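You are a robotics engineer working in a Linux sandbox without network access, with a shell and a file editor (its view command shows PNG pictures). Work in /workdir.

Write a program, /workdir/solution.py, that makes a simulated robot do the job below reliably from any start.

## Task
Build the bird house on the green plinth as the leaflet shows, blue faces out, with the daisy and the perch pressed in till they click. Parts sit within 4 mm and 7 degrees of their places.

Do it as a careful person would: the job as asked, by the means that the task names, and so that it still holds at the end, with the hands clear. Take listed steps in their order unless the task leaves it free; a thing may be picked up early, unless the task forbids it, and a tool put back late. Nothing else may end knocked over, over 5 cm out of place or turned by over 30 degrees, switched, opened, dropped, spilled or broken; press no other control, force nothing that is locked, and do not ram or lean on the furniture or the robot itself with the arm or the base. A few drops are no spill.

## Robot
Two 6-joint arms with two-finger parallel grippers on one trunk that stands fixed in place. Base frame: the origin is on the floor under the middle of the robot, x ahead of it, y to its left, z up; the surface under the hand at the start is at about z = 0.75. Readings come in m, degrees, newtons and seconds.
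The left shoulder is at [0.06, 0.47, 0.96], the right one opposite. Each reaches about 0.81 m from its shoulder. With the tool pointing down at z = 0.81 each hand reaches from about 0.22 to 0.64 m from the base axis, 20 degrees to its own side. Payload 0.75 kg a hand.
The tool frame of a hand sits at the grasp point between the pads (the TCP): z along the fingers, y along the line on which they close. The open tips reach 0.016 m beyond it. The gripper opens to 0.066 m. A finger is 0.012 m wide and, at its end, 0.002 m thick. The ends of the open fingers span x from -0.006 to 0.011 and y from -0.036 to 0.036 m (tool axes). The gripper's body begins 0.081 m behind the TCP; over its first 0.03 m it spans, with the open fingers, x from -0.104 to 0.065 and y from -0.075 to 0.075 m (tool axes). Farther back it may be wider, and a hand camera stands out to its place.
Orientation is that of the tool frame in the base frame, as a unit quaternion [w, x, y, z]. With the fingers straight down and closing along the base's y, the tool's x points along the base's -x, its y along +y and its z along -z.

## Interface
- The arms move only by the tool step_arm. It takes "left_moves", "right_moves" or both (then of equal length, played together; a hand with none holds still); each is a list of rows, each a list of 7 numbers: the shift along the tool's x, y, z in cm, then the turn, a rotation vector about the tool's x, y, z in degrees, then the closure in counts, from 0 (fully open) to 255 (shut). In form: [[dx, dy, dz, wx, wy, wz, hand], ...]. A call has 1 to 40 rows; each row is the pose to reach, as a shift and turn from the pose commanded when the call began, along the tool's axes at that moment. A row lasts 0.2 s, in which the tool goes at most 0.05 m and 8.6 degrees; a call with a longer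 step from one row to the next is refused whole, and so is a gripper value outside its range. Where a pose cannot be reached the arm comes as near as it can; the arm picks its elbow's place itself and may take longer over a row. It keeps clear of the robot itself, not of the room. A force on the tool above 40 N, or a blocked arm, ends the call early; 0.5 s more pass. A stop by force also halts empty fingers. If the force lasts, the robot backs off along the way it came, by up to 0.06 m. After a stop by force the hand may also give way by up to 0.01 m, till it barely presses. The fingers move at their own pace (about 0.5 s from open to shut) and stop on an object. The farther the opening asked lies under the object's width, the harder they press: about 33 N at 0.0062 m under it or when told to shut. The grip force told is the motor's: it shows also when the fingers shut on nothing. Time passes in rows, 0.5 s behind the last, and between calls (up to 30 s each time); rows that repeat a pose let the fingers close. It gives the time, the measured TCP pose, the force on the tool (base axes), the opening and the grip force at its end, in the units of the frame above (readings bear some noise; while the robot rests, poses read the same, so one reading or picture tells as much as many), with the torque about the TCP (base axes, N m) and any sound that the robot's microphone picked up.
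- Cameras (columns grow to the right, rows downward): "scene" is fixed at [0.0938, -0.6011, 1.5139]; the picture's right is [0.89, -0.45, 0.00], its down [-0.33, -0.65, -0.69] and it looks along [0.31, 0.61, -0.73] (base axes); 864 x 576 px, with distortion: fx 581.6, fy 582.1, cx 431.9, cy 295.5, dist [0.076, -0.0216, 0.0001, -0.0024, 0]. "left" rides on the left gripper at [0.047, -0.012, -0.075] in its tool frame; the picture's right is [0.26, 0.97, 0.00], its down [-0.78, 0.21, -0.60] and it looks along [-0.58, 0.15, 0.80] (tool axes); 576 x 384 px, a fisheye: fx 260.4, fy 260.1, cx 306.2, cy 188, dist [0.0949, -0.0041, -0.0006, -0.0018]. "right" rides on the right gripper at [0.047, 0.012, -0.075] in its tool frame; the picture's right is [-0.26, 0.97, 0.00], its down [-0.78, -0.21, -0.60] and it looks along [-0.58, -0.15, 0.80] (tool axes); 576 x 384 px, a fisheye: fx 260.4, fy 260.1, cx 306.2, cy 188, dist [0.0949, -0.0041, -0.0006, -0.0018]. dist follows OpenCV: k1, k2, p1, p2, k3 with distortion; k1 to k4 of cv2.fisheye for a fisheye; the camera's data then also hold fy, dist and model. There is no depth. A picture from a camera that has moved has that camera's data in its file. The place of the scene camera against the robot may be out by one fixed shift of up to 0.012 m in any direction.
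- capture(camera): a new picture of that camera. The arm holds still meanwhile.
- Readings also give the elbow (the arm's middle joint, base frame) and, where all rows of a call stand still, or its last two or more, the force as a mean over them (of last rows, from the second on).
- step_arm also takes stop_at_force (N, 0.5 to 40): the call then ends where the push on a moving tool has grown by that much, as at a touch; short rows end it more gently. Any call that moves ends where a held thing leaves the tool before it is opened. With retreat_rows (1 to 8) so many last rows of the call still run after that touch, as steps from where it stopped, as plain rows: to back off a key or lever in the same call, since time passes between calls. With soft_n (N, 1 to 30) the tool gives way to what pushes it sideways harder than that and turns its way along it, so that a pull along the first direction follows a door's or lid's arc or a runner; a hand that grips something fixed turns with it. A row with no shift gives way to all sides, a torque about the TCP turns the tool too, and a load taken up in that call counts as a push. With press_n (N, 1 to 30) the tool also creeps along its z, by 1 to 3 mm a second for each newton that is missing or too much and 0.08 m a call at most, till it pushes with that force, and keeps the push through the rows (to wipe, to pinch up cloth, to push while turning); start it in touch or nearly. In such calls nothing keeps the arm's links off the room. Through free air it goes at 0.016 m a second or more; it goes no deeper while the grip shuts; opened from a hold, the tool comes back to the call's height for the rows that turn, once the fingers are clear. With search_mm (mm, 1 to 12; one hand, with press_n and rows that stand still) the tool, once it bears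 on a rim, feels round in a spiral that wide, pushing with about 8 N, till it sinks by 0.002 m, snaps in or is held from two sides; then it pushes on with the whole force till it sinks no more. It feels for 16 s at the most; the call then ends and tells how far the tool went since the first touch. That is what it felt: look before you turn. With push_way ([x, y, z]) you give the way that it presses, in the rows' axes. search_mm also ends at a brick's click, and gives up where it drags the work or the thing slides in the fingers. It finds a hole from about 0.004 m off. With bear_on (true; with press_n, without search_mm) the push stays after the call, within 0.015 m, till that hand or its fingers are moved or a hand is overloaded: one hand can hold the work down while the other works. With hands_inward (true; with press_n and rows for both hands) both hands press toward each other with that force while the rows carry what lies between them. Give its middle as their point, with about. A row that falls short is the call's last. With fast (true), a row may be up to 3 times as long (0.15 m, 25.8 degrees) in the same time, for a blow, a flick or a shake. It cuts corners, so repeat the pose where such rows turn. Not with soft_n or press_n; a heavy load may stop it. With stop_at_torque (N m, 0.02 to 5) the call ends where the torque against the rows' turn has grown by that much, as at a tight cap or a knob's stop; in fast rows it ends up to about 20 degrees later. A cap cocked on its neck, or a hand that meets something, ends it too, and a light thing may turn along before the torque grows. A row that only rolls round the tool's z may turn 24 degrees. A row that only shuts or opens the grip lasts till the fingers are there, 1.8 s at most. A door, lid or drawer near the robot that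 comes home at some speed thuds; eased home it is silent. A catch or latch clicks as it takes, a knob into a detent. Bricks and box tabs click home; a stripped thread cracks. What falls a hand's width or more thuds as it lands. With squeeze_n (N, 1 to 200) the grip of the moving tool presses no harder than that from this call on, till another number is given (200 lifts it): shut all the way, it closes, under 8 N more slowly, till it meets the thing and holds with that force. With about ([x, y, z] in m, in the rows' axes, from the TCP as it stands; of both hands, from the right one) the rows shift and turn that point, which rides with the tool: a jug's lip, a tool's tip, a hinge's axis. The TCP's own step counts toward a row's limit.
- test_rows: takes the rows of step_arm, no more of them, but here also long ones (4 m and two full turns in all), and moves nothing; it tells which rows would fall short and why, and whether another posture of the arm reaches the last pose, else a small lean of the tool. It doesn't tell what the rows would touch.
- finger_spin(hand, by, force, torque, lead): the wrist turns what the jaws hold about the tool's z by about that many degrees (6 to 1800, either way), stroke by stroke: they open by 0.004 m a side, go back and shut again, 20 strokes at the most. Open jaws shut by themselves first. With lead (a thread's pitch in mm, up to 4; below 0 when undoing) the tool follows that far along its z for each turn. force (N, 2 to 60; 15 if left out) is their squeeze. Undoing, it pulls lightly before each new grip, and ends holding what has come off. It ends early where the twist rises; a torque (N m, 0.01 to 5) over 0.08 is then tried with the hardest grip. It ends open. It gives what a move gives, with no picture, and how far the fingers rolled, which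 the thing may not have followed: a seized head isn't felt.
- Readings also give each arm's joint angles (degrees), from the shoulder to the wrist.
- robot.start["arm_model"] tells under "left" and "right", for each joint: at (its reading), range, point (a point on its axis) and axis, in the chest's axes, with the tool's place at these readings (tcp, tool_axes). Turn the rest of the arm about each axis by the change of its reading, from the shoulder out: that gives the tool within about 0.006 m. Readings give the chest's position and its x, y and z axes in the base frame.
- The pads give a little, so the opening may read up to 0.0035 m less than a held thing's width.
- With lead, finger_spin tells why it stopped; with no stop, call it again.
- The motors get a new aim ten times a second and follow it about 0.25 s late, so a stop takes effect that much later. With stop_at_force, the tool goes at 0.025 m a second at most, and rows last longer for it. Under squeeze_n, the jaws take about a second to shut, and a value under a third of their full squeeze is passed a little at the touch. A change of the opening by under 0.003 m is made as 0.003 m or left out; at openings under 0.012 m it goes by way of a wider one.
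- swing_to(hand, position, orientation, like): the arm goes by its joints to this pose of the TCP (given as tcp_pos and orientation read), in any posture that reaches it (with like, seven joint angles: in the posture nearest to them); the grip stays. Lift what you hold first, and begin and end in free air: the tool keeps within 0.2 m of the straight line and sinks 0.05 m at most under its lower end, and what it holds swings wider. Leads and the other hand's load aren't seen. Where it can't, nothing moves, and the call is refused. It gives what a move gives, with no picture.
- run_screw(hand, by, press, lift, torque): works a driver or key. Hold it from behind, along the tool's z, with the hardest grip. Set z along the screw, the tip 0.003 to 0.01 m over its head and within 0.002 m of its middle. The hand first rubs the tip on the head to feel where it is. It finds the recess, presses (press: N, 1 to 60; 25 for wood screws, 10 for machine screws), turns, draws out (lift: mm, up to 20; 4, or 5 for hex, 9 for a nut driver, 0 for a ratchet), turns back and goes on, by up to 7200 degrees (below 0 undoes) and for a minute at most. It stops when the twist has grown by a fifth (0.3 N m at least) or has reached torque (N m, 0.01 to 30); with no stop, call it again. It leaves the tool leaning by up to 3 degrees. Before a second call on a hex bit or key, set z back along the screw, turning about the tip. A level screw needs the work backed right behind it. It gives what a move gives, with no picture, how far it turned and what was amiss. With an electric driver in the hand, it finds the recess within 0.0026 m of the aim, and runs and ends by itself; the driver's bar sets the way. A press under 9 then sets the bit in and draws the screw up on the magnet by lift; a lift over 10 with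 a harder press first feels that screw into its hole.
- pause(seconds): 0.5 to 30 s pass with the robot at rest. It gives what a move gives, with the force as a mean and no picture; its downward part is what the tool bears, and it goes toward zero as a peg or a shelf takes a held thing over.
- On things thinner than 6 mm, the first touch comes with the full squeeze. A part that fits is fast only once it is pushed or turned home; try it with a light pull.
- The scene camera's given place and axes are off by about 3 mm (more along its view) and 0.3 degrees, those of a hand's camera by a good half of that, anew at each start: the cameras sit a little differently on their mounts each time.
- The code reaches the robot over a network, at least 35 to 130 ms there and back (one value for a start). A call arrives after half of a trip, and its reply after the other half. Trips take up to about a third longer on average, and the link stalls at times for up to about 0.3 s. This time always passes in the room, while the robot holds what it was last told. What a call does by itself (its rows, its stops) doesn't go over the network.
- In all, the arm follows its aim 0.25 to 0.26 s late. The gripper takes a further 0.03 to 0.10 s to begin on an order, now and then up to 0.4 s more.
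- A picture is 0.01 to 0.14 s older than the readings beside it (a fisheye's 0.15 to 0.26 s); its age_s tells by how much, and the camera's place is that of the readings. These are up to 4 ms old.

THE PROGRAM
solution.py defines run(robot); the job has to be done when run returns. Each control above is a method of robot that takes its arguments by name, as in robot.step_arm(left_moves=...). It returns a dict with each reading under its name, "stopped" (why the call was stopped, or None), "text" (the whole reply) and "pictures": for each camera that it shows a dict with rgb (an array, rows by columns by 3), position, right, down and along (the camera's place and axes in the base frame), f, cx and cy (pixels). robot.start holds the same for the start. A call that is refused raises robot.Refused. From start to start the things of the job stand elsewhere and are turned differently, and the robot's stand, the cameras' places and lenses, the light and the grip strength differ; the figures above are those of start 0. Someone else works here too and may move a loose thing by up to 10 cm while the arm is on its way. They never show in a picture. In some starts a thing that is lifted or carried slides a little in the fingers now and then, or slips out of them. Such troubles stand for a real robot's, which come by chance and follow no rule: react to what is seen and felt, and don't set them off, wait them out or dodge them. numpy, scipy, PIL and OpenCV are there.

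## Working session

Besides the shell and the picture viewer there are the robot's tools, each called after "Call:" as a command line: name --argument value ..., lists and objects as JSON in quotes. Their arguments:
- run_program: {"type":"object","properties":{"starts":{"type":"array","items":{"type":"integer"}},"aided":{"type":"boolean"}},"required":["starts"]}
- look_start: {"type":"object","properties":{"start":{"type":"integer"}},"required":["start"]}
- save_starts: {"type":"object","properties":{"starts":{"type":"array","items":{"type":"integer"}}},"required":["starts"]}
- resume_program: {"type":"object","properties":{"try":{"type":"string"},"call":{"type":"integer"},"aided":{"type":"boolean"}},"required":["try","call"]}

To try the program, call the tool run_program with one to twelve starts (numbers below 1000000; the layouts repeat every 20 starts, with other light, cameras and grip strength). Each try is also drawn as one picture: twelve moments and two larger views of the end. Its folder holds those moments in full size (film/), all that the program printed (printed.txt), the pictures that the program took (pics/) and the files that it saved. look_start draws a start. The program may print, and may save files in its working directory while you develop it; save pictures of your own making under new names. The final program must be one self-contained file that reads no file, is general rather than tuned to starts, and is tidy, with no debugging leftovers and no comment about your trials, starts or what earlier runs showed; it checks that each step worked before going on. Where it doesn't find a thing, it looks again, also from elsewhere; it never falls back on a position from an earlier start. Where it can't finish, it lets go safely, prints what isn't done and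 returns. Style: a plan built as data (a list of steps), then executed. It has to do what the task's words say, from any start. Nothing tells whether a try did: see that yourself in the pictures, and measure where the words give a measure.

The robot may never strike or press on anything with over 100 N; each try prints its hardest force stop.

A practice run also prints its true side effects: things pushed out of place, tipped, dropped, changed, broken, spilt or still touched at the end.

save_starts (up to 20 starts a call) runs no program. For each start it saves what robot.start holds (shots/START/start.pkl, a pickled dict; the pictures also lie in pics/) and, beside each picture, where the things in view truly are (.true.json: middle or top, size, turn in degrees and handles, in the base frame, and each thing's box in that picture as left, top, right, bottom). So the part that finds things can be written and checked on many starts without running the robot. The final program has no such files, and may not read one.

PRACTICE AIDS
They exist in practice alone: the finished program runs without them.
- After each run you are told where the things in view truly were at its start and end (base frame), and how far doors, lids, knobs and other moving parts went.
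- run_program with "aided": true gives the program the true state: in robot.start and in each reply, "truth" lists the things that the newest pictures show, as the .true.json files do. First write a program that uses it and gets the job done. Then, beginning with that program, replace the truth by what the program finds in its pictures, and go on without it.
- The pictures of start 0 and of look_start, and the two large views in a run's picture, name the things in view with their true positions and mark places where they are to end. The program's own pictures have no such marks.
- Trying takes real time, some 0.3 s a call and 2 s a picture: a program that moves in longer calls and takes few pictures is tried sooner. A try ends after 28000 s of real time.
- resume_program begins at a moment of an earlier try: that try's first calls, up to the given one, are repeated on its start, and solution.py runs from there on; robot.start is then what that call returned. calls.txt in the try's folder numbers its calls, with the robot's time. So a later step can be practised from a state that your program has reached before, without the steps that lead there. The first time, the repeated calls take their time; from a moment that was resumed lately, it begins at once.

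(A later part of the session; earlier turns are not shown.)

View /workdir/tmp/m0.jpg

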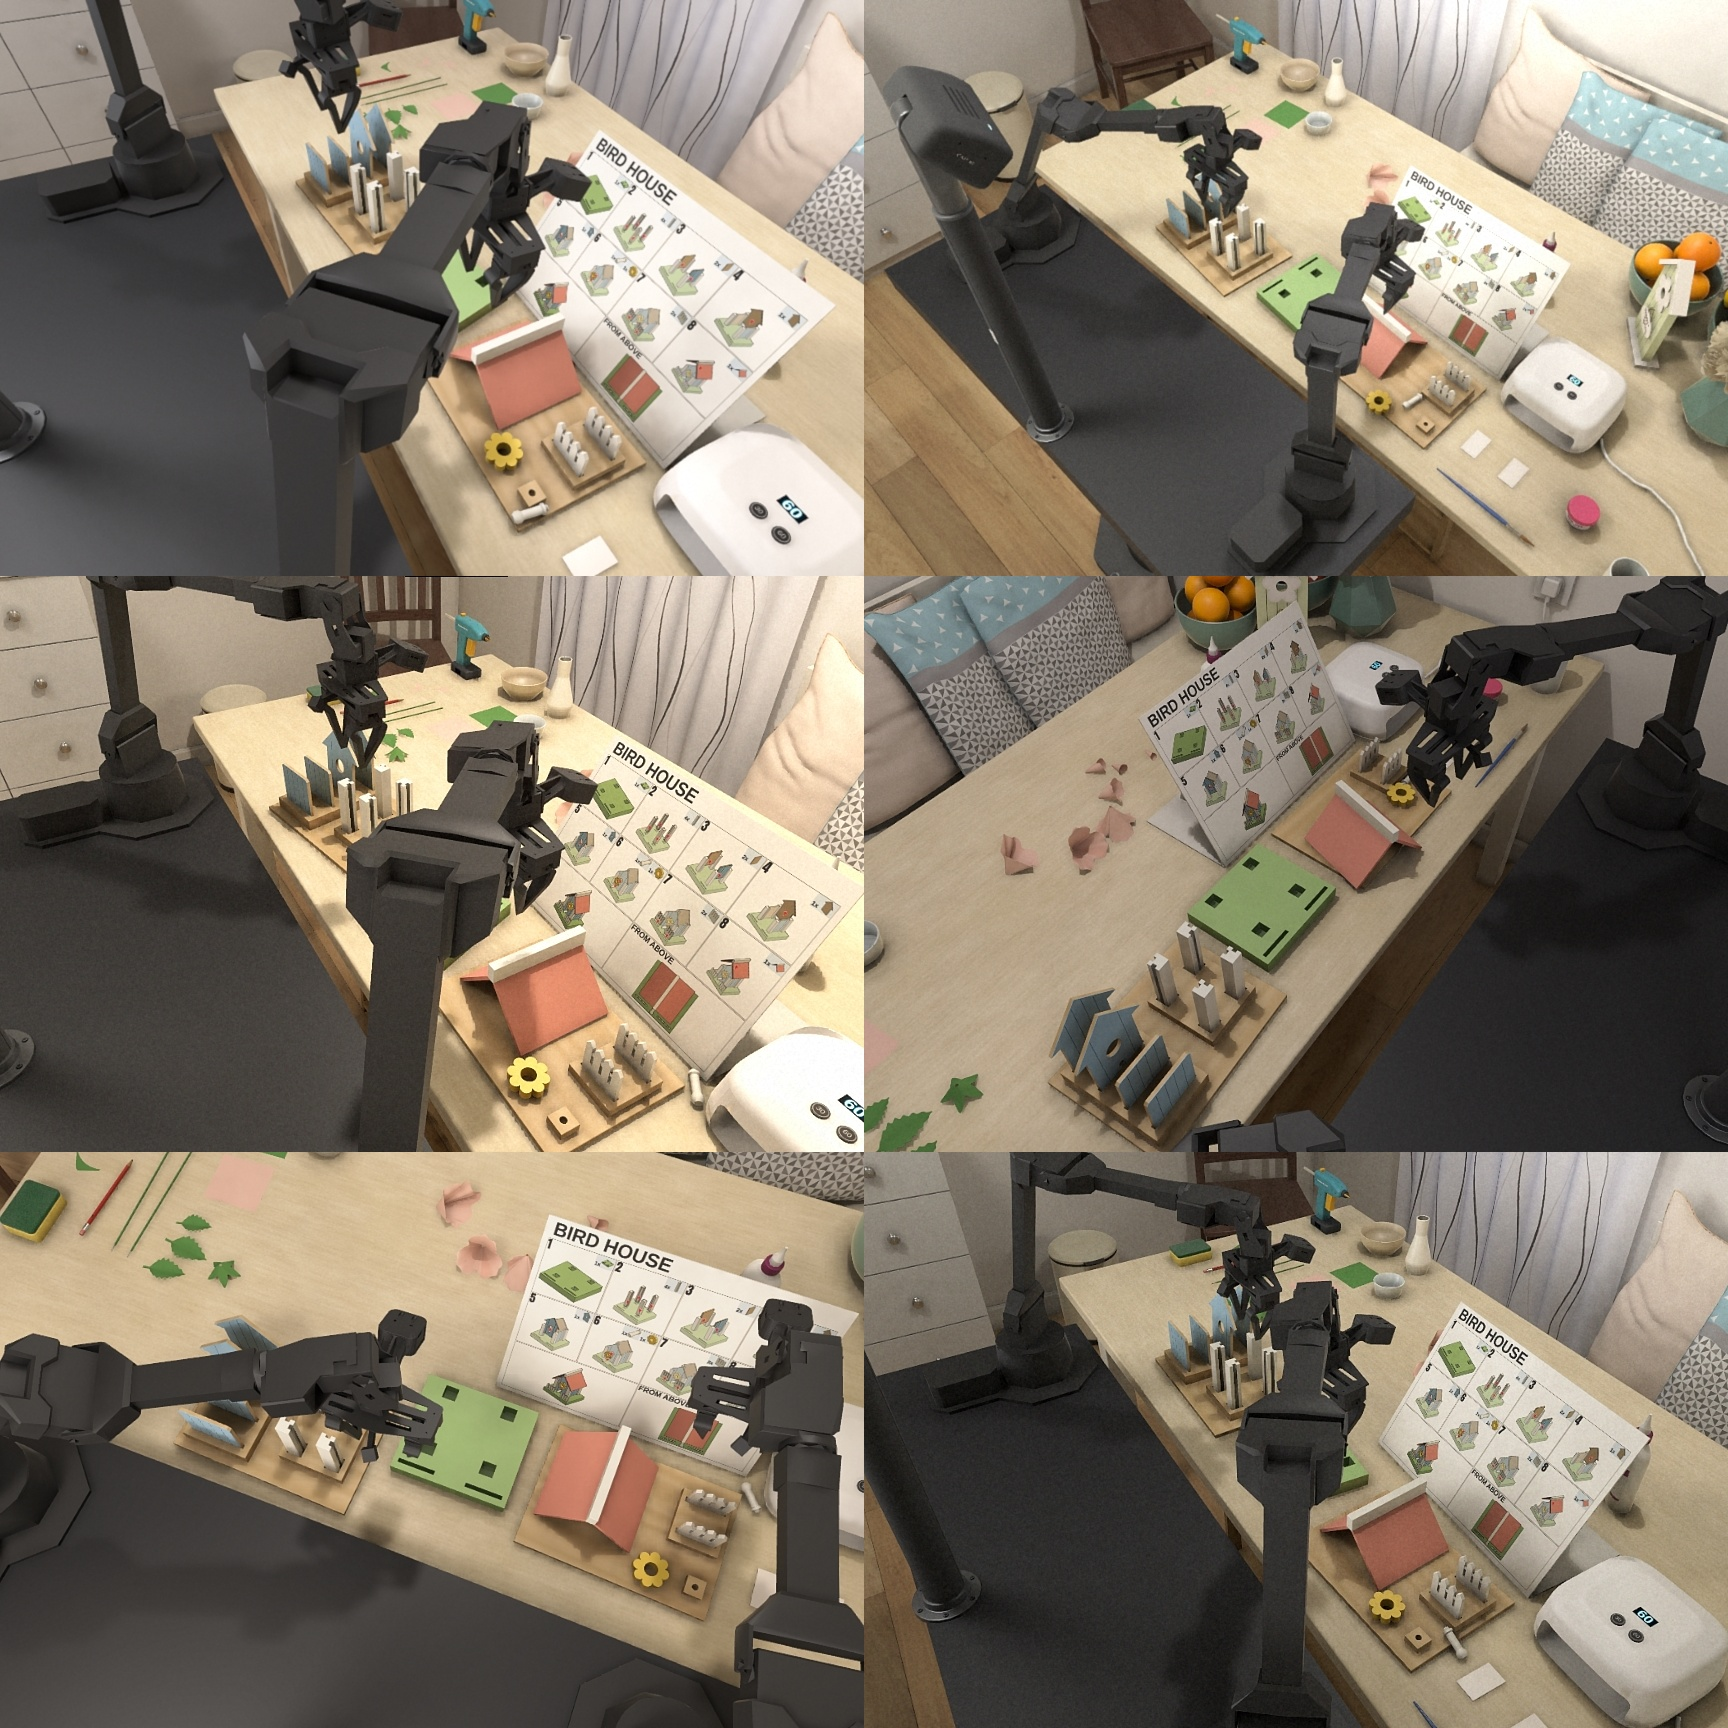

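```bash
cd /workdir; cat > tmp/lay.py <<'E'
import cv2, numpy as np, json
for i in range(20):
    T={}
    c=json.load(open(f'shots/{i}/pics/000_scene.json'))
    print(i,c['position'],c['along'],c['f'])
    for cam in ('scene','left','right'):
        for t in json.load(open(f'shots/{i}/pics/000_{cam}.true.json'))['things']:
            T[(t['name'],tuple(t['centre']))]=t
    print('   ',' | '.join(f"{t['name'].split()[0][:3]}{t['name'].split()[-1][:4]} {t['centre'][0]:.3f},{t['centre'][1]:.3f},{t['centre'][2]:.3f} {t.get('yaw','-')}/{t.get('tilt','-')}" for k,t in T.items()))
E
python3 tmp/lay.py
```

```text
0 [0.0938, -0.6011, 1.5139] [0.3105, 0.6135, -0.7261] 581.6
    birplin 0.429,0.044,0.763 -77.0/0 | gropost 0.388,0.292,0.820 -84.0/0 | gropost 0.467,0.300,0.820 6.0/0 | gropost 0.394,0.227,0.820 -84.0/0 | gropost 0.474,0.236,0.820 -174.0/0 | sidwall 0.343,0.408,0.810 -84.0/90 | sidwall 0.391,0.413,0.810 -84.0/90 | drigabl 0.442,0.418,0.841 -84.0/87 | plagabl 0.487,0.423,0.841 -84.0/89 | picfenc 0.438,-0.333,0.792 -90.0/0 | picfenc 0.491,-0.333,0.792 -90.0/0 | pitroof 0.452,-0.173,0.809 -90.0/0 | dairing 0.364,-0.285,0.767 -90.0/0 | perpeg 0.351,-0.373,0.767 79.0/90 | parboar 0.432,-0.233,0.761 -90.0/0 | lealeaf 0.650,-0.190,0.883 -90.0/0
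1 [-0.4375, -0.9023, 2.1647] [0.4593, 0.4596, -0.7601] 777.3
    birplin 0.430,-0.088,0.763 176.0/0 | gropost 0.363,0.161,0.820 -96.0/0 | gropost 0.443,0.153,0.820 -6.0/0 | gropost 0.357,0.097,0.820 -96.0/0 | gropost 0.436,0.088,0.820 174.0/0 | sidwall 0.344,0.284,0.810 -96.0/90 | sidwall 0.391,0.279,0.810 -96.0/90 | drigabl 0.443,0.274,0.841 -96.0/87 | plagabl 0.488,0.269,0.841 -96.0/89 | picfenc 0.415,-0.485,0.792 -91.0/0 | picfenc 0.468,-0.486,0.792 -91.0/0 | pitroof 0.446,-0.293,0.809 175.0/0 | dairing 0.315,-0.400,0.767 177.0/0 | perpeg 0.371,-0.448,0.767 -98.0/90 | parboar 0.412,-0.385,0.761 -91.0/0 | lealeaf 0.651,-0.335,0.883 -91.0/0
2 [-0.0029, -0.6701, 1.5105] [0.3821, 0.6818, -0.6239] 680.2
    birplin 0.402,0.054,0.763 110.0/0 | gropost 0.368,0.310,0.820 -79.0/0 | gropost 0.447,0.325,0.820 11.0/0 | gropost 0.380,0.246,0.820 -79.0/0 | gropost 0.459,0.261,0.820 -169.0/0 | sidwall 0.314,0.422,0.810 -79.0/90 | sidwall 0.361,0.431,0.810 -79.0/90 | drigabl 0.412,0.440,0.841 -79.0/87 | plagabl 0.456,0.449,0.841 -79.0/89 | picfenc 0.420,-0.335,0.792 -90.0/0 | picfenc 0.473,-0.335,0.792 -90.0/0 | pitroof 0.435,-0.175,0.809 -90.0/0 | dairing 0.347,-0.287,0.767 -90.0/0 | perpeg 0.530,-0.392,0.758 141.0/90 | parboar 0.415,-0.235,0.761 -90.0/0 | lealeaf 0.649,-0.184,0.883 -91.0/0
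3 [0.0062, 0.6187, 1.7708] [0.3762, -0.5068, -0.7757] 732.3
    birplin 0.495,0.050,0.763 -90.0/0 | gropost 0.417,0.276,0.820 -87.0/0 | gropost 0.497,0.281,0.820 3.0/0 | gropost 0.421,0.211,0.820 -87.0/0 | gropost 0.501,0.216,0.820 -177.0/0 | sidwall 0.378,0.394,0.810 -87.0/90 | sidwall 0.426,0.397,0.810 -87.0/90 | drigabl 0.478,0.400,0.841 -87.0/87 | plagabl 0.523,0.403,0.841 -87.0/89 | picfenc 0.482,-0.338,0.792 -91.0/0 | picfenc 0.535,-0.339,0.792 -91.0/0 | pitroof 0.434,-0.167,0.809 -106.0/0 | dairing 0.439,-0.306,0.767 177.0/0 | perpeg 0.451,-0.359,0.767 3.0/90 | medleaf 0.605,0.650,0.752 -/- | parboar 0.479,-0.238,0.761 -91.0/0
4 [0.0002, -0.1886, 1.8618] [0.3093, 0.1225, -0.943] 726.9
    birplin 0.395,-0.100,0.763 -90.0/0 | gropost 0.284,0.142,0.820 -92.0/0 | gropost 0.364,0.139,0.820 -2.0/0 | gropost 0.282,0.077,0.820 -92.0/0 | gropost 0.362,0.074,0.820 178.0/0 | sidwall 0.255,0.263,0.810 -92.0/90 | sidwall 0.303,0.261,0.810 -92.0/90 | drigabl 0.355,0.259,0.841 -92.0/87 | plagabl 0.401,0.258,0.841 -92.0/89 | picfenc 0.373,-0.479,0.792 -92.0/0 | picfenc 0.426,-0.481,0.792 -92.0/0 | pitroof 0.394,-0.319,0.809 -92.0/0 | dairing 0.302,-0.428,0.767 -92.0/0 | perpeg 0.471,-0.546,0.758 -51.0/90 | lealeaf 0.602,-0.322,0.883 -91.0/0 | parboar 0.372,-0.379,0.761 -92.0/0
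5 [-0.1507, -0.8461, 1.7135] [0.3856, 0.6498, -0.655] 777.3
    birplin 0.406,0.062,0.763 -96.0/0 | gropost 0.368,0.321,0.820 -91.0/0 | gropost 0.448,0.320,0.820 -1.0/0 | gropost 0.367,0.256,0.820 -91.0/0 | gropost 0.447,0.255,0.820 179.0/0 | sidwall 0.337,0.441,0.810 -91.0/90 | sidwall 0.385,0.441,0.810 -91.0/90 | drigabl 0.437,0.440,0.841 -91.0/87 | plagabl 0.482,0.440,0.841 -91.0/89 | picfenc 0.418,-0.333,0.792 -86.0/0 | picfenc 0.471,-0.329,0.792 -86.0/0 | pitroof 0.421,-0.172,0.809 -86.0/0 | dairing 0.342,-0.291,0.767 -86.0/0 | perpeg 0.393,-0.387,0.764 -25.0/109 | parboar 0.406,-0.233,0.761 -86.0/0 | parboar 0.408,0.360,0.765 -91.0/0
6 [0.0642, -0.8576, 1.1992] [0.4367, 0.8128, -0.3855] 777.3
    birplin 0.489,-0.010,0.763 -87.0/0 | gropost 0.418,0.231,0.820 -95.0/0 | gropost 0.498,0.224,0.820 -5.0/0 | gropost 0.412,0.166,0.820 -95.0/0 | gropost 0.492,0.159,0.820 175.0/0 | sidwall 0.398,0.354,0.810 -95.0/90 | sidwall 0.445,0.349,0.810 -95.0/90 | drigabl 0.497,0.344,0.841 -95.0/87 | plagabl 0.542,0.340,0.841 -95.0/89 | picfenc 0.468,-0.433,0.792 -94.0/0 | picfenc 0.521,-0.436,0.792 -94.0/0 | pitroof 0.492,-0.274,0.809 -94.0/0 | dairing 0.398,-0.380,0.767 -94.0/0 | perpeg 0.360,-0.298,0.763 -147.0/73 | parboar 0.462,0.267,0.765 -95.0/0 | parboar 0.469,-0.333,0.761 -94.0/0
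7 [-0.0658, -0.7676, 1.8186] [0.3425, 0.6225, -0.7037] 777.3
    birplin 0.442,0.062,0.763 -88.0/0 | gropost 0.352,0.318,0.820 -89.0/0 | gropost 0.432,0.319,0.820 1.0/0 | gropost 0.352,0.253,0.820 -89.0/0 | gropost 0.432,0.254,0.820 -179.0/0 | sidwall 0.318,0.438,0.810 -89.0/90 | sidwall 0.366,0.438,0.810 -89.0/90 | drigabl 0.418,0.439,0.841 -89.0/87 | plagabl 0.464,0.439,0.841 -89.0/89 | picfenc 0.420,-0.323,0.792 -91.0/0 | picfenc 0.473,-0.324,0.792 -91.0/0 | pitroof 0.438,-0.163,0.809 -91.0/0 | dairing 0.348,-0.274,0.767 -91.0/0 | perpeg 0.507,-0.284,0.767 147.0/90 | parboar 0.417,-0.223,0.761 -91.0/0 | lealeaf 0.650,-0.190,0.883 -90.0/0
8 [-0.2353, -0.6915, 1.8749] [0.4044, 0.4978, -0.7673] 777.3
    birplin 0.377,0.002,0.763 -93.0/0 | gropost 0.291,0.270,0.820 -94.0/0 | gropost 0.370,0.264,0.820 -4.0/0 | gropost 0.286,0.205,0.820 -94.0/0 | gropost 0.366,0.199,0.820 176.0/0 | sidwall 0.267,0.392,0.810 -94.0/90 | sidwall 0.315,0.388,0.810 -94.0/90 | drigabl 0.367,0.385,0.841 -94.0/87 | plagabl 0.412,0.381,0.841 -94.0/89 | picfenc 0.364,-0.372,0.792 -86.0/0 | picfenc 0.417,-0.368,0.792 -86.0/0 | pitroof 0.369,-0.211,0.809 -86.0/0 | dairing 0.288,-0.328,0.767 -86.0/0 | perpeg 0.294,-0.396,0.790 -86.0/0 | parboar 0.353,-0.272,0.761 -86.0/0 | lealeaf 0.597,-0.232,0.883 -86.0/0
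9 [0.0654, 0.0757, 1.8165] [0.2845, -0.0289, -0.9582] 720.1
    birplin 0.423,0.058,0.763 -88.0/0 | gropost 0.350,0.297,0.820 -93.0/0 | gropost 0.430,0.293,0.820 -3.0/0 | gropost 0.347,0.232,0.820 -93.0/0 | gropost 0.427,0.228,0.820 177.0/0 | sidwall 0.323,0.419,0.810 -93.0/90 | sidwall 0.371,0.416,0.810 -93.0/90 | drigabl 0.423,0.414,0.841 -93.0/87 | plagabl 0.468,0.412,0.841 -93.0/89 | picfenc 0.434,-0.322,0.792 -91.0/0 | picfenc 0.486,-0.323,0.792 -91.0/0 | pitroof 0.451,-0.162,0.809 -91.0/0 | dairing 0.361,-0.273,0.767 -91.0/0 | perpeg 0.383,-0.318,0.767 27.0/90 | parboar 0.430,-0.222,0.761 -91.0/0 | parboar 0.392,0.335,0.765 -93.0/0
10 [0.0829, -0.4605, 1.6859] [0.2621, 0.4408, -0.8585] 590.3
    birplin 0.404,0.037,0.763 -85.0/0 | gropost 0.364,0.295,0.820 -84.0/0 | gropost 0.443,0.304,0.820 6.0/0 | gropost 0.371,0.231,0.820 -84.0/0 | gropost 0.450,0.240,0.820 -174.0/0 | sidwall 0.318,0.411,0.810 -84.0/90 | sidwall 0.366,0.416,0.810 -84.0/90 | drigabl 0.418,0.422,0.841 -84.0/87 | plagabl 0.463,0.427,0.841 -84.0/89 | picfenc 0.420,-0.335,0.792 -90.0/0 | picfenc 0.473,-0.335,0.792 -90.0/0 | pitroof 0.435,-0.175,0.809 -90.0/0 | dairing 0.319,-0.392,0.765 78.0/28 | perpeg 0.386,-0.413,0.758 -97.0/90 | parboar 0.415,-0.235,0.761 -90.0/0 | parboar 0.399,0.340,0.765 -84.0/0
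11 [-0.2075, -0.858, 1.695] [0.4391, 0.6244, -0.646] 777.3
    birplin 0.393,-0.009,0.763 -12.0/0 | gropost 0.354,0.250,0.820 -95.0/0 | gropost 0.434,0.243,0.820 -5.0/0 | gropost 0.349,0.185,0.820 -95.0/0 | gropost 0.429,0.178,0.820 175.0/0 | sidwall 0.332,0.372,0.810 -95.0/90 | sidwall 0.380,0.368,0.810 -95.0/90 | drigabl 0.432,0.364,0.841 -95.0/87 | plagabl 0.477,0.360,0.841 -95.0/89 | picfenc 0.420,-0.385,0.792 -90.0/0 | picfenc 0.473,-0.385,0.792 -90.0/0 | pitroof 0.435,-0.225,0.809 -90.0/0 | dairing 0.347,-0.337,0.767 -90.0/0 | perpeg 0.307,-0.267,0.764 -147.0/108 | parboar 0.415,-0.285,0.761 -90.0/0 | parboar 0.398,0.286,0.765 -95.0/0
12 [-0.3438, -0.8442, 1.5775] [0.5457, 0.6393, -0.5418] 777.3
    birplin 0.437,0.018,0.763 -92.0/0 | gropost 0.349,0.255,0.820 -86.0/0 | gropost 0.429,0.260,0.820 4.0/0 | gropost 0.354,0.190,0.820 -86.0/0 | gropost 0.433,0.196,0.820 -176.0/0 | sidwall 0.308,0.372,0.810 -86.0/90 | sidwall 0.356,0.375,0.810 -86.0/90 | drigabl 0.408,0.379,0.841 -86.0/87 | plagabl 0.453,0.382,0.841 -86.0/89 | picfenc 0.396,-0.371,0.792 -96.0/0 | picfenc 0.449,-0.377,0.792 -96.0/0 | pitroof 0.429,-0.214,0.809 -96.0/0 | dairing 0.329,-0.315,0.767 -96.0/0 | perpeg 0.359,-0.401,0.767 -39.0/90 | parboar 0.386,0.297,0.765 -86.0/0 | parboar 0.402,-0.271,0.761 -96.0/0
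13 [-0.2658, -0.4461, 1.4104] [0.6284, 0.5455, -0.5546] 749.4
    birplin 0.329,0.100,0.763 174.0/0 | gropost 0.321,0.373,0.820 -84.0/0 | gropost 0.401,0.382,0.820 6.0/0 | gropost 0.328,0.308,0.820 -84.0/0 | gropost 0.408,0.317,0.820 -174.0/0 | sidwall 0.276,0.489,0.810 -84.0/90 | sidwall 0.323,0.494,0.810 -84.0/90 | drigabl 0.375,0.500,0.841 -84.0/87 | plagabl 0.420,0.505,0.841 -84.0/89 | picfenc 0.361,-0.277,0.792 -86.0/0 | picfenc 0.414,-0.273,0.792 -86.0/0 | pitroof 0.366,-0.116,0.809 -86.0/0 | dairing 0.305,-0.251,0.767 -121.0/0 | perpeg 0.374,-0.220,0.767 10.0/90 | parboar 0.350,-0.177,0.761 -86.0/0 | lealeaf 0.584,-0.134,0.883 -88.0/0
14 [-0.2767, 0.5556, 1.3844] [0.6413, -0.5902, -0.4904] 770.5
    birplin 0.392,-0.037,0.763 -94.0/0 | gropost 0.299,0.205,0.820 -84.0/0 | gropost 0.379,0.213,0.820 6.0/0 | gropost 0.305,0.141,0.820 -84.0/0 | gropost 0.385,0.148,0.820 -174.0/0 | sidwall 0.255,0.322,0.810 -84.0/90 | sidwall 0.303,0.326,0.810 -84.0/90 | drigabl 0.355,0.331,0.841 -84.0/87 | plagabl 0.400,0.336,0.841 -84.0/89 | picfenc 0.371,-0.423,0.792 -90.0/0 | picfenc 0.424,-0.422,0.792 -90.0/0 | pitroof 0.385,-0.263,0.809 -90.0/0 | dairing 0.268,-0.323,0.767 -4.0/0 | perpeg 0.282,-0.417,0.767 83.0/90 | parboar 0.335,0.249,0.765 -84.0/0 | parboar 0.365,-0.323,0.761 -90.0/0
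15 [-0.0641, -0.7937, 1.8039] [0.2994, 0.6331, -0.7138] 777.3
    birplin 0.395,0.050,0.763 -90.0/0 | gropost 0.328,0.289,0.820 -76.0/0 | gropost 0.405,0.308,0.820 14.0/0 | gropost 0.343,0.226,0.820 -76.0/0 | gropost 0.421,0.245,0.820 -166.0/0 | sidwall 0.268,0.398,0.810 -76.0/90 | sidwall 0.314,0.409,0.810 -76.0/90 | drigabl 0.365,0.422,0.841 -76.0/87 | plagabl 0.409,0.433,0.841 -76.0/89 | picfenc 0.363,-0.321,0.792 -85.0/0 | picfenc 0.416,-0.316,0.792 -85.0/0 | pitroof 0.364,-0.160,0.809 -85.0/0 | dairing 0.286,-0.280,0.767 -85.0/0 | perpeg 0.294,-0.347,0.790 -85.0/0 | parboar 0.349,-0.222,0.761 -85.0/0 | parboar 0.357,0.338,0.765 -76.0/0
16 [-0.2643, 0.5081, 1.4193] [0.614, -0.5578, -0.5584] 736.1
    birplin 0.372,-0.053,0.763 9.0/0 | gropost 0.292,0.200,0.820 -90.0/0 | gropost 0.372,0.201,0.820 0.0/0 | gropost 0.293,0.135,0.820 -90.0/0 | gropost 0.373,0.136,0.820 -180.0/0 | sidwall 0.259,0.320,0.810 -90.0/90 | sidwall 0.307,0.320,0.810 -90.0/90 | drigabl 0.359,0.320,0.841 -90.0/87 | plagabl 0.404,0.321,0.841 -90.0/89 | picfenc 0.346,-0.433,0.792 -90.0/0 | picfenc 0.399,-0.433,0.792 -90.0/0 | pitroof 0.360,-0.273,0.809 -90.0/0 | dairing 0.272,-0.386,0.767 -90.0/0 | perpeg 0.316,-0.439,0.767 82.0/90 | parboar 0.340,-0.333,0.761 -90.0/0 | lealeaf 0.600,-0.280,0.883 -91.0/0
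17 [-0.0749, -0.8676, 1.8107] [0.2907, 0.6568, -0.6958] 777.3
    birplin 0.316,-0.023,0.763 -91.0/0 | gropost 0.301,0.253,0.820 -93.0/0 | gropost 0.380,0.248,0.820 -3.0/0 | gropost 0.297,0.188,0.820 -93.0/0 | gropost 0.377,0.184,0.820 177.0/0 | sidwall 0.274,0.374,0.810 -93.0/90 | sidwall 0.322,0.372,0.810 -93.0/90 | drigabl 0.374,0.369,0.841 -93.0/87 | plagabl 0.419,0.367,0.841 -93.0/89 | picfenc 0.370,-0.385,0.792 -90.0/0 | picfenc 0.423,-0.385,0.792 -90.0/0 | pitroof 0.385,-0.225,0.809 -90.0/0 | dairing 0.297,-0.337,0.767 -90.0/0 | perpeg 0.450,-0.393,0.767 175.0/90 | parboar 0.365,-0.285,0.761 -90.0/0 | lealeaf 0.589,-0.150,0.883 -90.0/0
18 [0.0576, -0.6071, 1.6408] [0.3082, 0.47, -0.8271] 644.9
    birplin 0.348,-0.109,0.763 88.0/0 | gropost 0.395,0.134,0.820 -76.0/0 | gropost 0.473,0.153,0.820 14.0/0 | gropost 0.411,0.071,0.820 -76.0/0 | gropost 0.488,0.090,0.820 -166.0/0 | sidwall 0.335,0.243,0.810 -76.0/90 | sidwall 0.382,0.255,0.810 -76.0/90 | drigabl 0.432,0.267,0.841 -76.0/87 | plagabl 0.476,0.278,0.841 -76.0/89 | picfenc 0.402,-0.486,0.792 -92.0/0 | picfenc 0.455,-0.488,0.792 -92.0/0 | pitroof 0.422,-0.327,0.809 -92.0/0 | dairing 0.330,-0.436,0.767 -92.0/0 | perpeg 0.331,-0.504,0.790 -92.0/0 | lealeaf 0.631,-0.336,0.883 -91.0/0 | parboar 0.400,-0.386,0.761 -92.0/0
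19 [0.1243, -0.6029, 1.4897] [0.2537, 0.6865, -0.6815] 538.3
    birplin 0.367,0.108,0.763 -94.0/0 | gropost 0.325,0.364,0.820 -77.0/0 | gropost 0.340,0.301,0.820 -77.0/0 | gropost 0.417,0.319,0.820 -167.0/0 | sidwall 0.266,0.474,0.810 -77.0/90 | sidwall 0.313,0.484,0.810 -77.0/90 | drigabl 0.364,0.496,0.841 -77.0/87 | plagabl 0.408,0.507,0.841 -77.0/89 | picfenc 0.359,-0.261,0.792 -90.0/0 | picfenc 0.412,-0.261,0.792 -90.0/0 | pitroof 0.374,-0.101,0.809 -90.0/0 | dairing 0.286,-0.213,0.767 -90.0/0 | perpeg 0.268,-0.293,0.767 24.0/90 | parboar 0.354,-0.161,0.761 -90.0/0 | lealeaf 0.607,-0.135,0.883 -89.0/0 | geltile 0.340,-0.400,0.751 -90.0/0
```

View /workdir/tmp/m1.jpg

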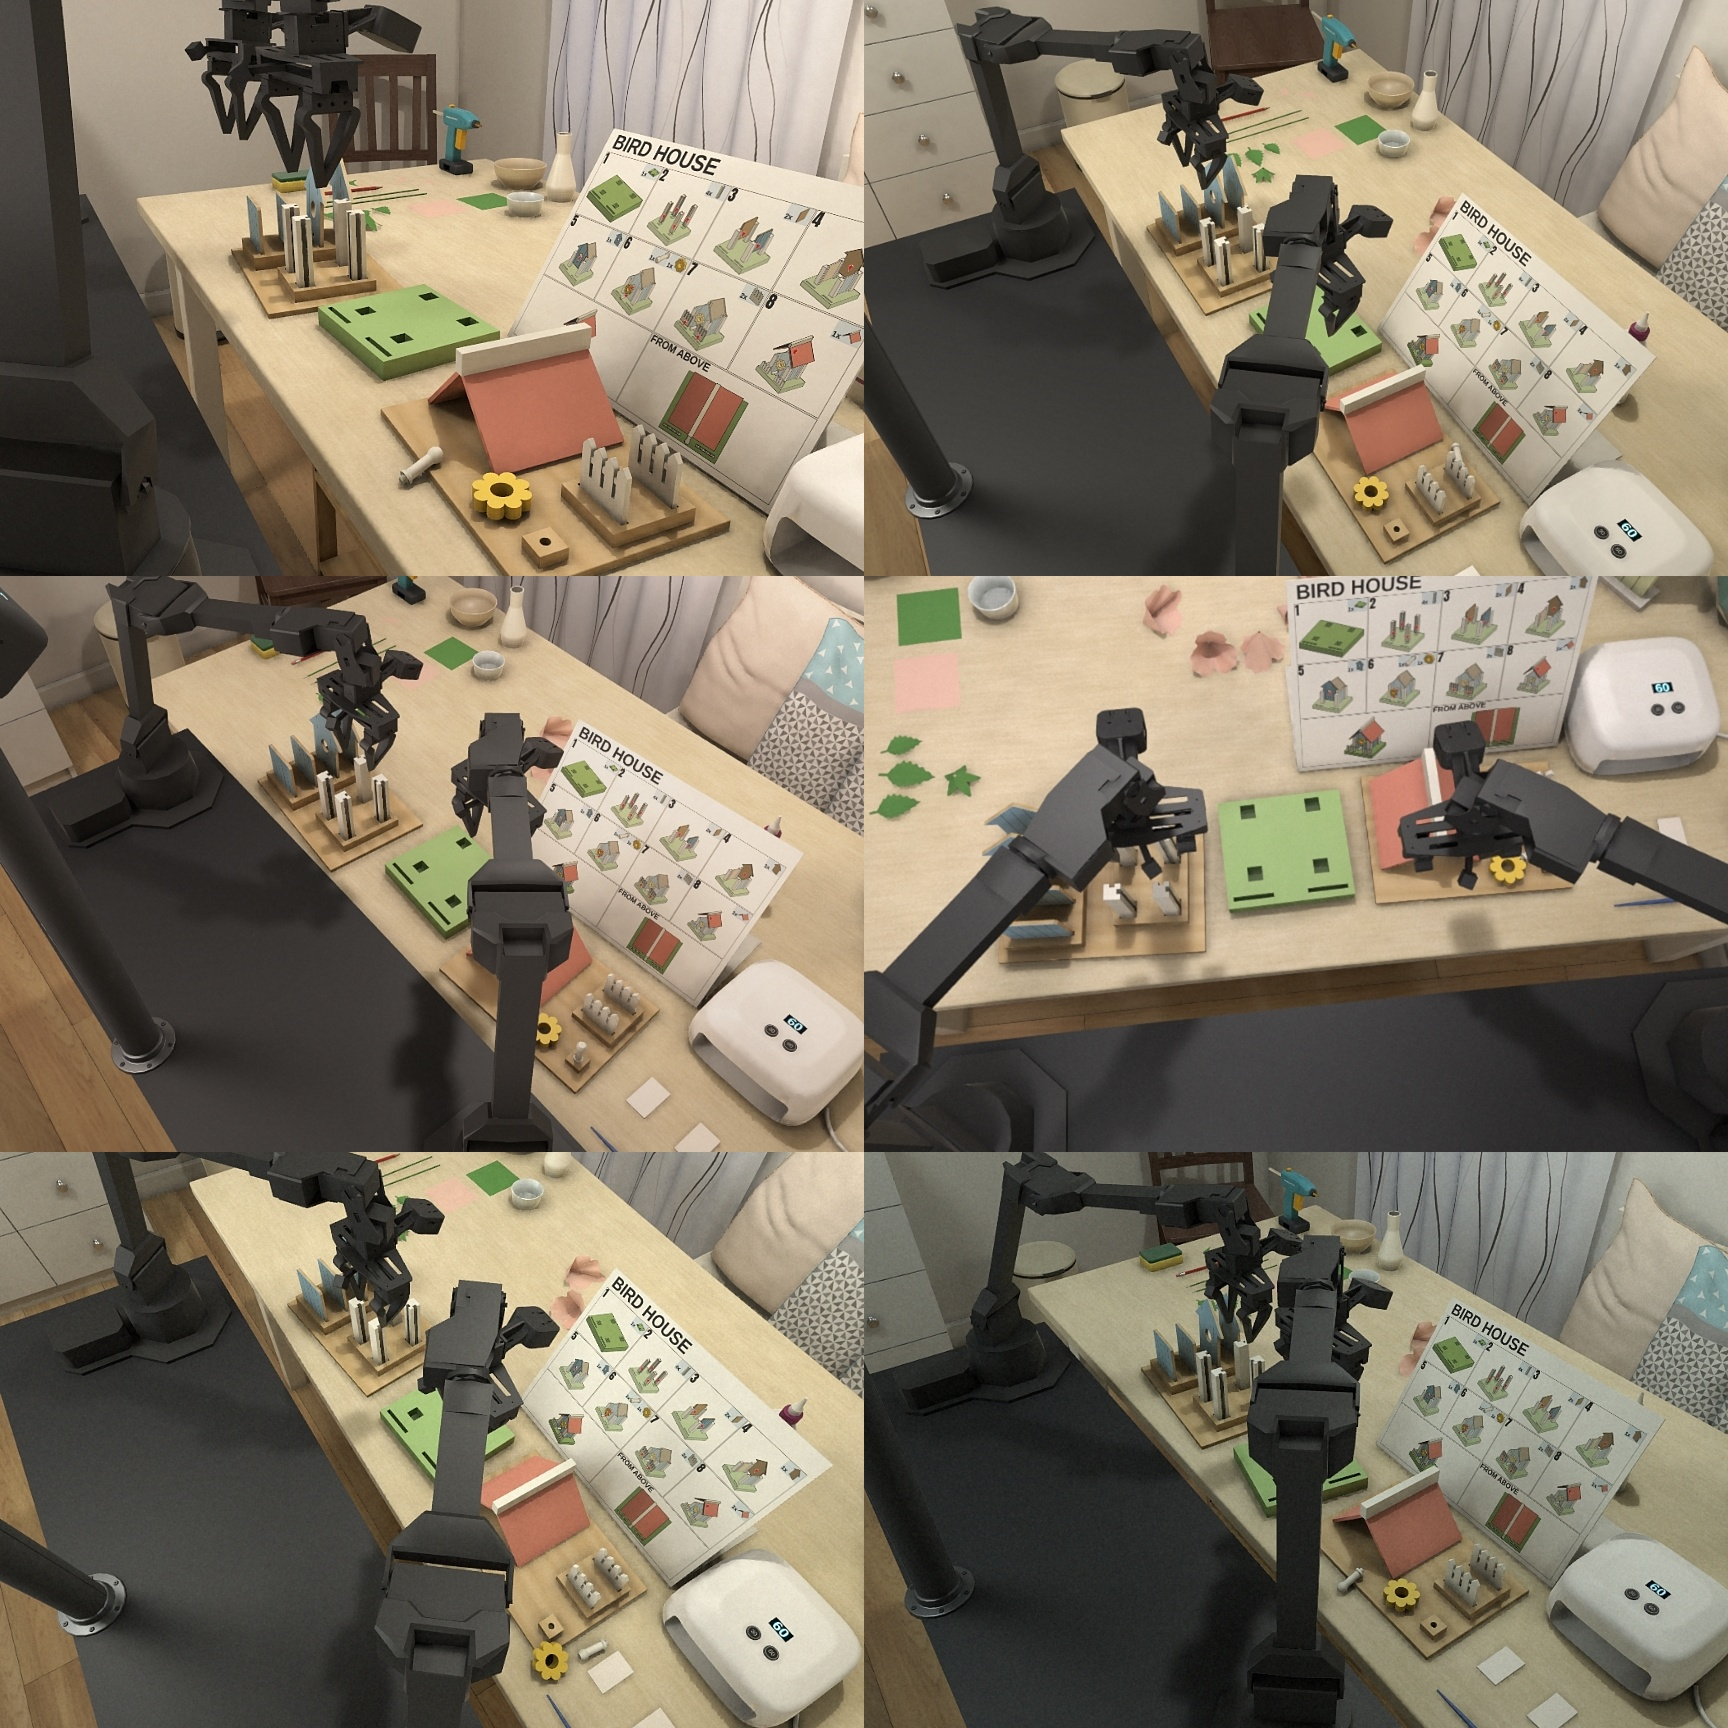

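View /workdir/tmp/m2.jpg

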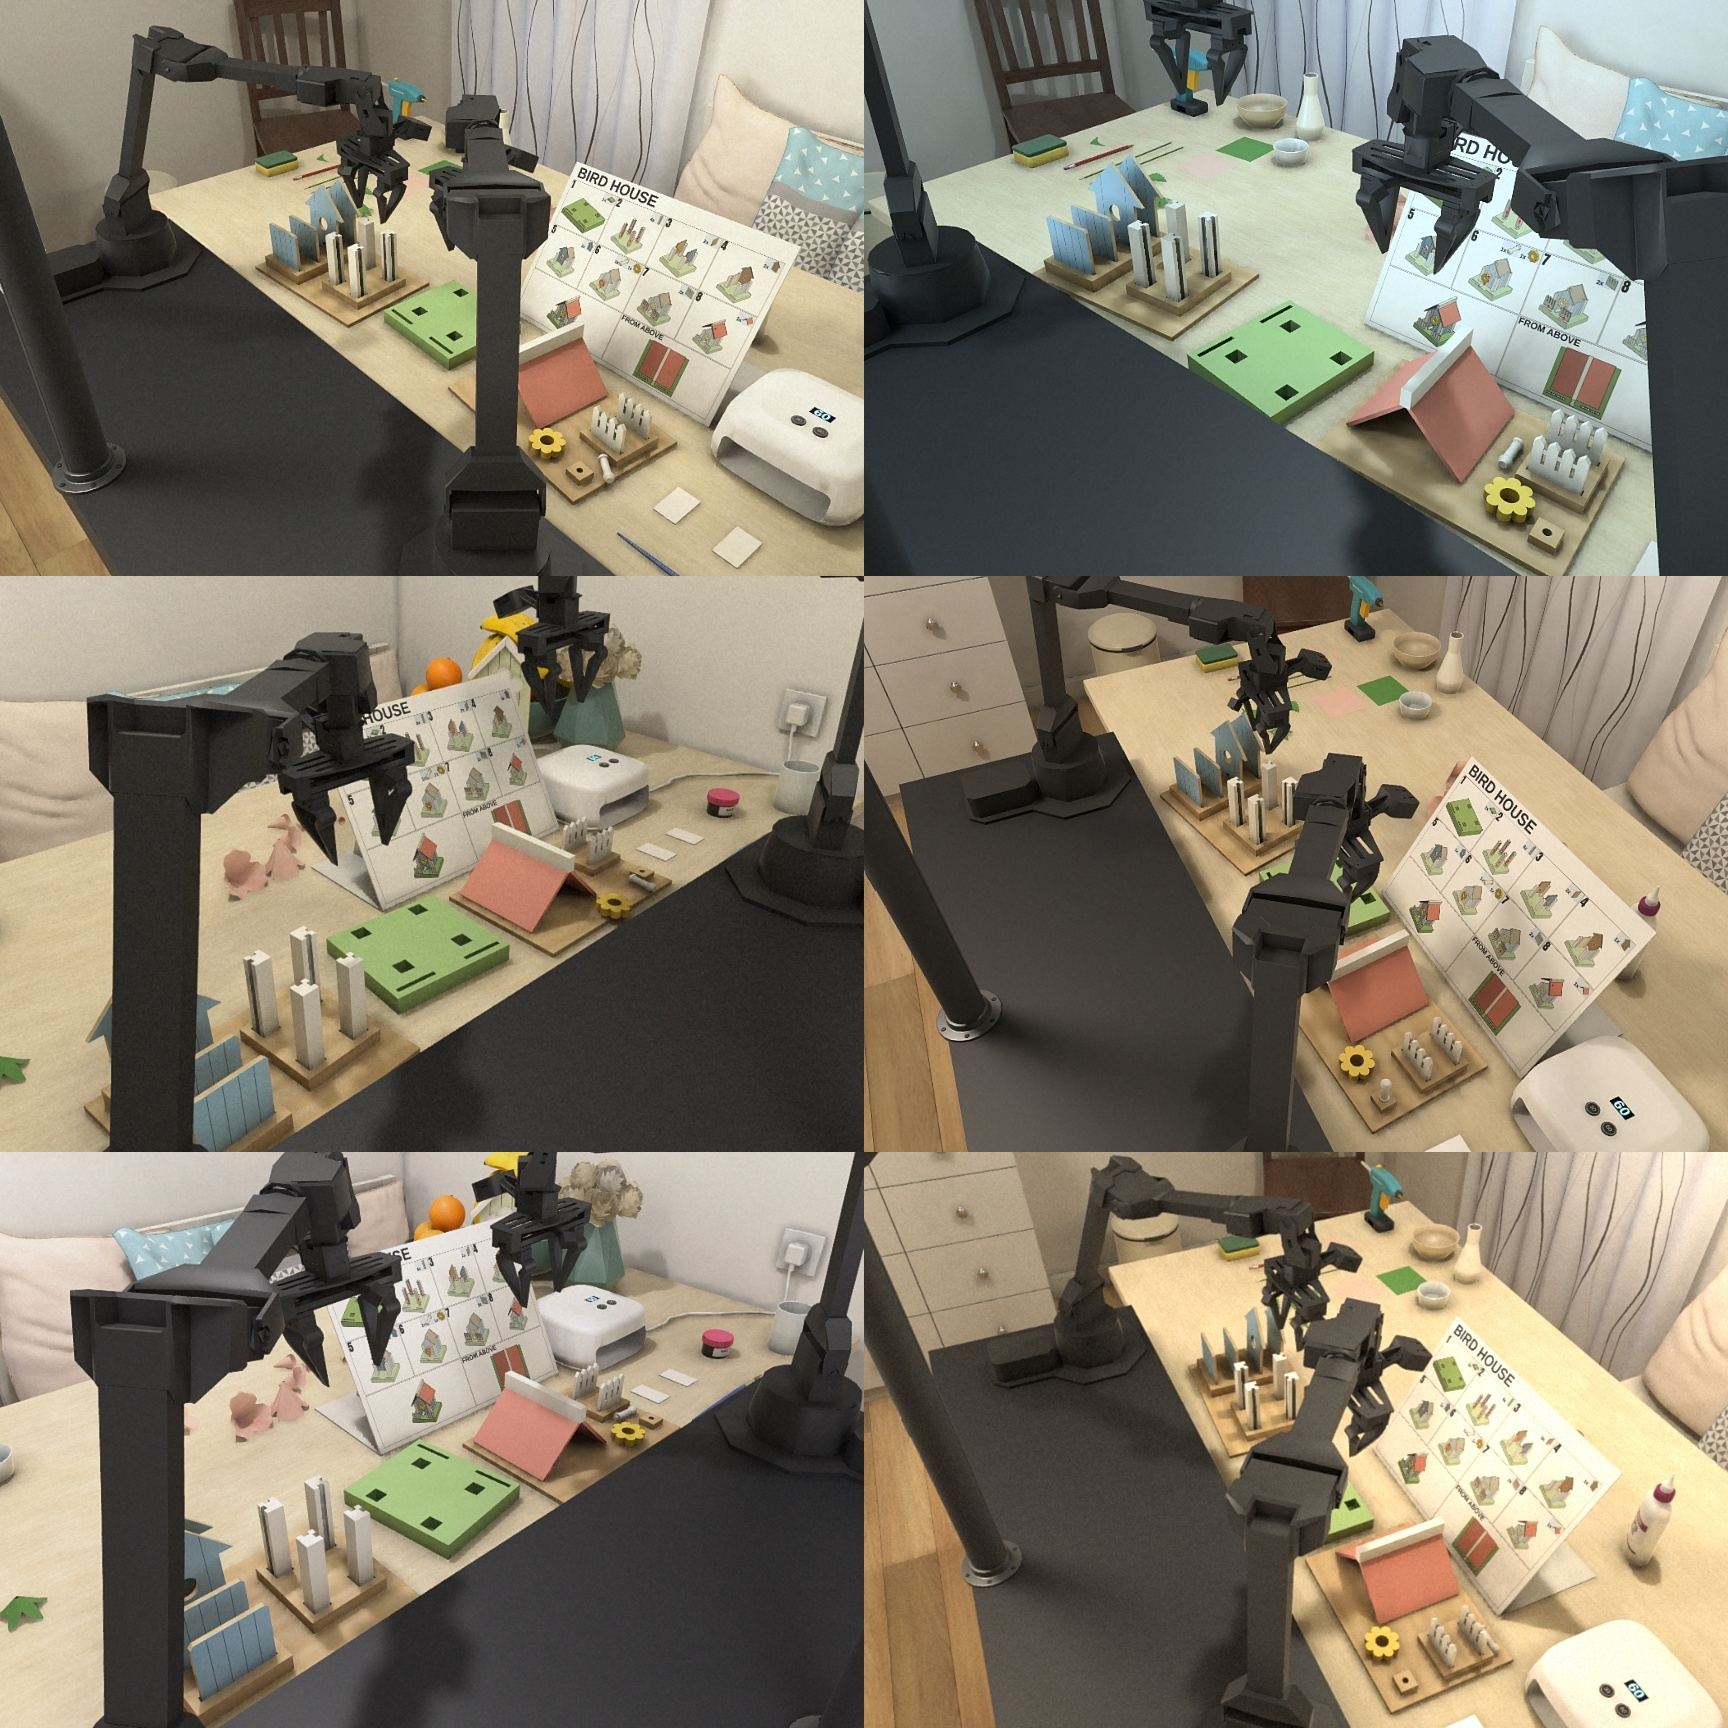

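```bash
cd /workdir; cat > solution.py <<'E'
import numpy as np, os, time, pickle
from scipy.spatial.transform import Rotation as Rot

def R_of(q): return Rot.from_quat([q[1],q[2],q[3],q[0]]).as_matrix()
DOWN=np.array([[-1,0,0],[0,1,0],[0,0,-1.]])
class Arm:
    def __init__(s,robot,name):
        s.robot=robot; s.name=name; s.r=robot.start; s.grip=0
        s.p=np.array(s.r[name+'_tcp_pos']); s.R=DOWN.copy()
    def go(s,p,R,**kw):
        d=s.R.T@(np.array(p)-s.p); w=Rot.from_matrix(s.R.T@R).as_rotvec(degrees=True)
        n=int(max(1,np.ceil(np.linalg.norm(d)/0.03),np.ceil(np.linalg.norm(w)/8)))
        rows=[[*(d*100*(i+1)/n),*(w*(i+1)/n),s.grip] for i in range(n)]
        rows+=[rows[-1]]*2
        s.r=s.robot.step_arm(**{s.name+'_moves':[[float(x) for x in r] for r in rows]},**kw)
        s.p=np.array(p,float); s.R=R
        m=np.array(s.r[s.name+'_tcp_pos']); Rm=R_of(s.r[s.name+'_orientation'])
        print('go',np.round(p,3),'err mm',np.round((m-s.p)*1000,1),'deg',np.round(Rot.from_matrix(Rm@R.T).as_rotvec(degrees=True),1),s.r['stopped'],s.r[s.name+'_joint angles'],s.r[s.name+'_ft_force'],list(s.r['pictures']))
        return s.r
def run(robot):
    print(os.getcwd(), os.listdir('.'), os.path.exists('/workdir/tmp'))
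    print([k for k in dir(robot) if not k.startswith('_')])
    print(robot.start.get('truth'))
    a=Arm(robot,'right')
    Ry=lambda d: Rot.from_euler('y',d,degrees=True).as_matrix()
    R=Ry(-25)@DOWN
    r=a.go([0.45,-0.18,1.05],R); print(r['text'])
    for z,x in ((0.955,0.585),(0.90,0.56)):
        for y in (-0.035,-0.135,-0.235,-0.335):
            a.go([x,y,z],R)
            t=time.time(); c=robot.capture(camera='right'); print(time.time()-t, c.keys(), c.get('clock'))
    print(c['text'])
    a.go([0.45,-0.18,1.05],R)
    robot.capture(camera='scene')
E
```

```text
(no output)
```

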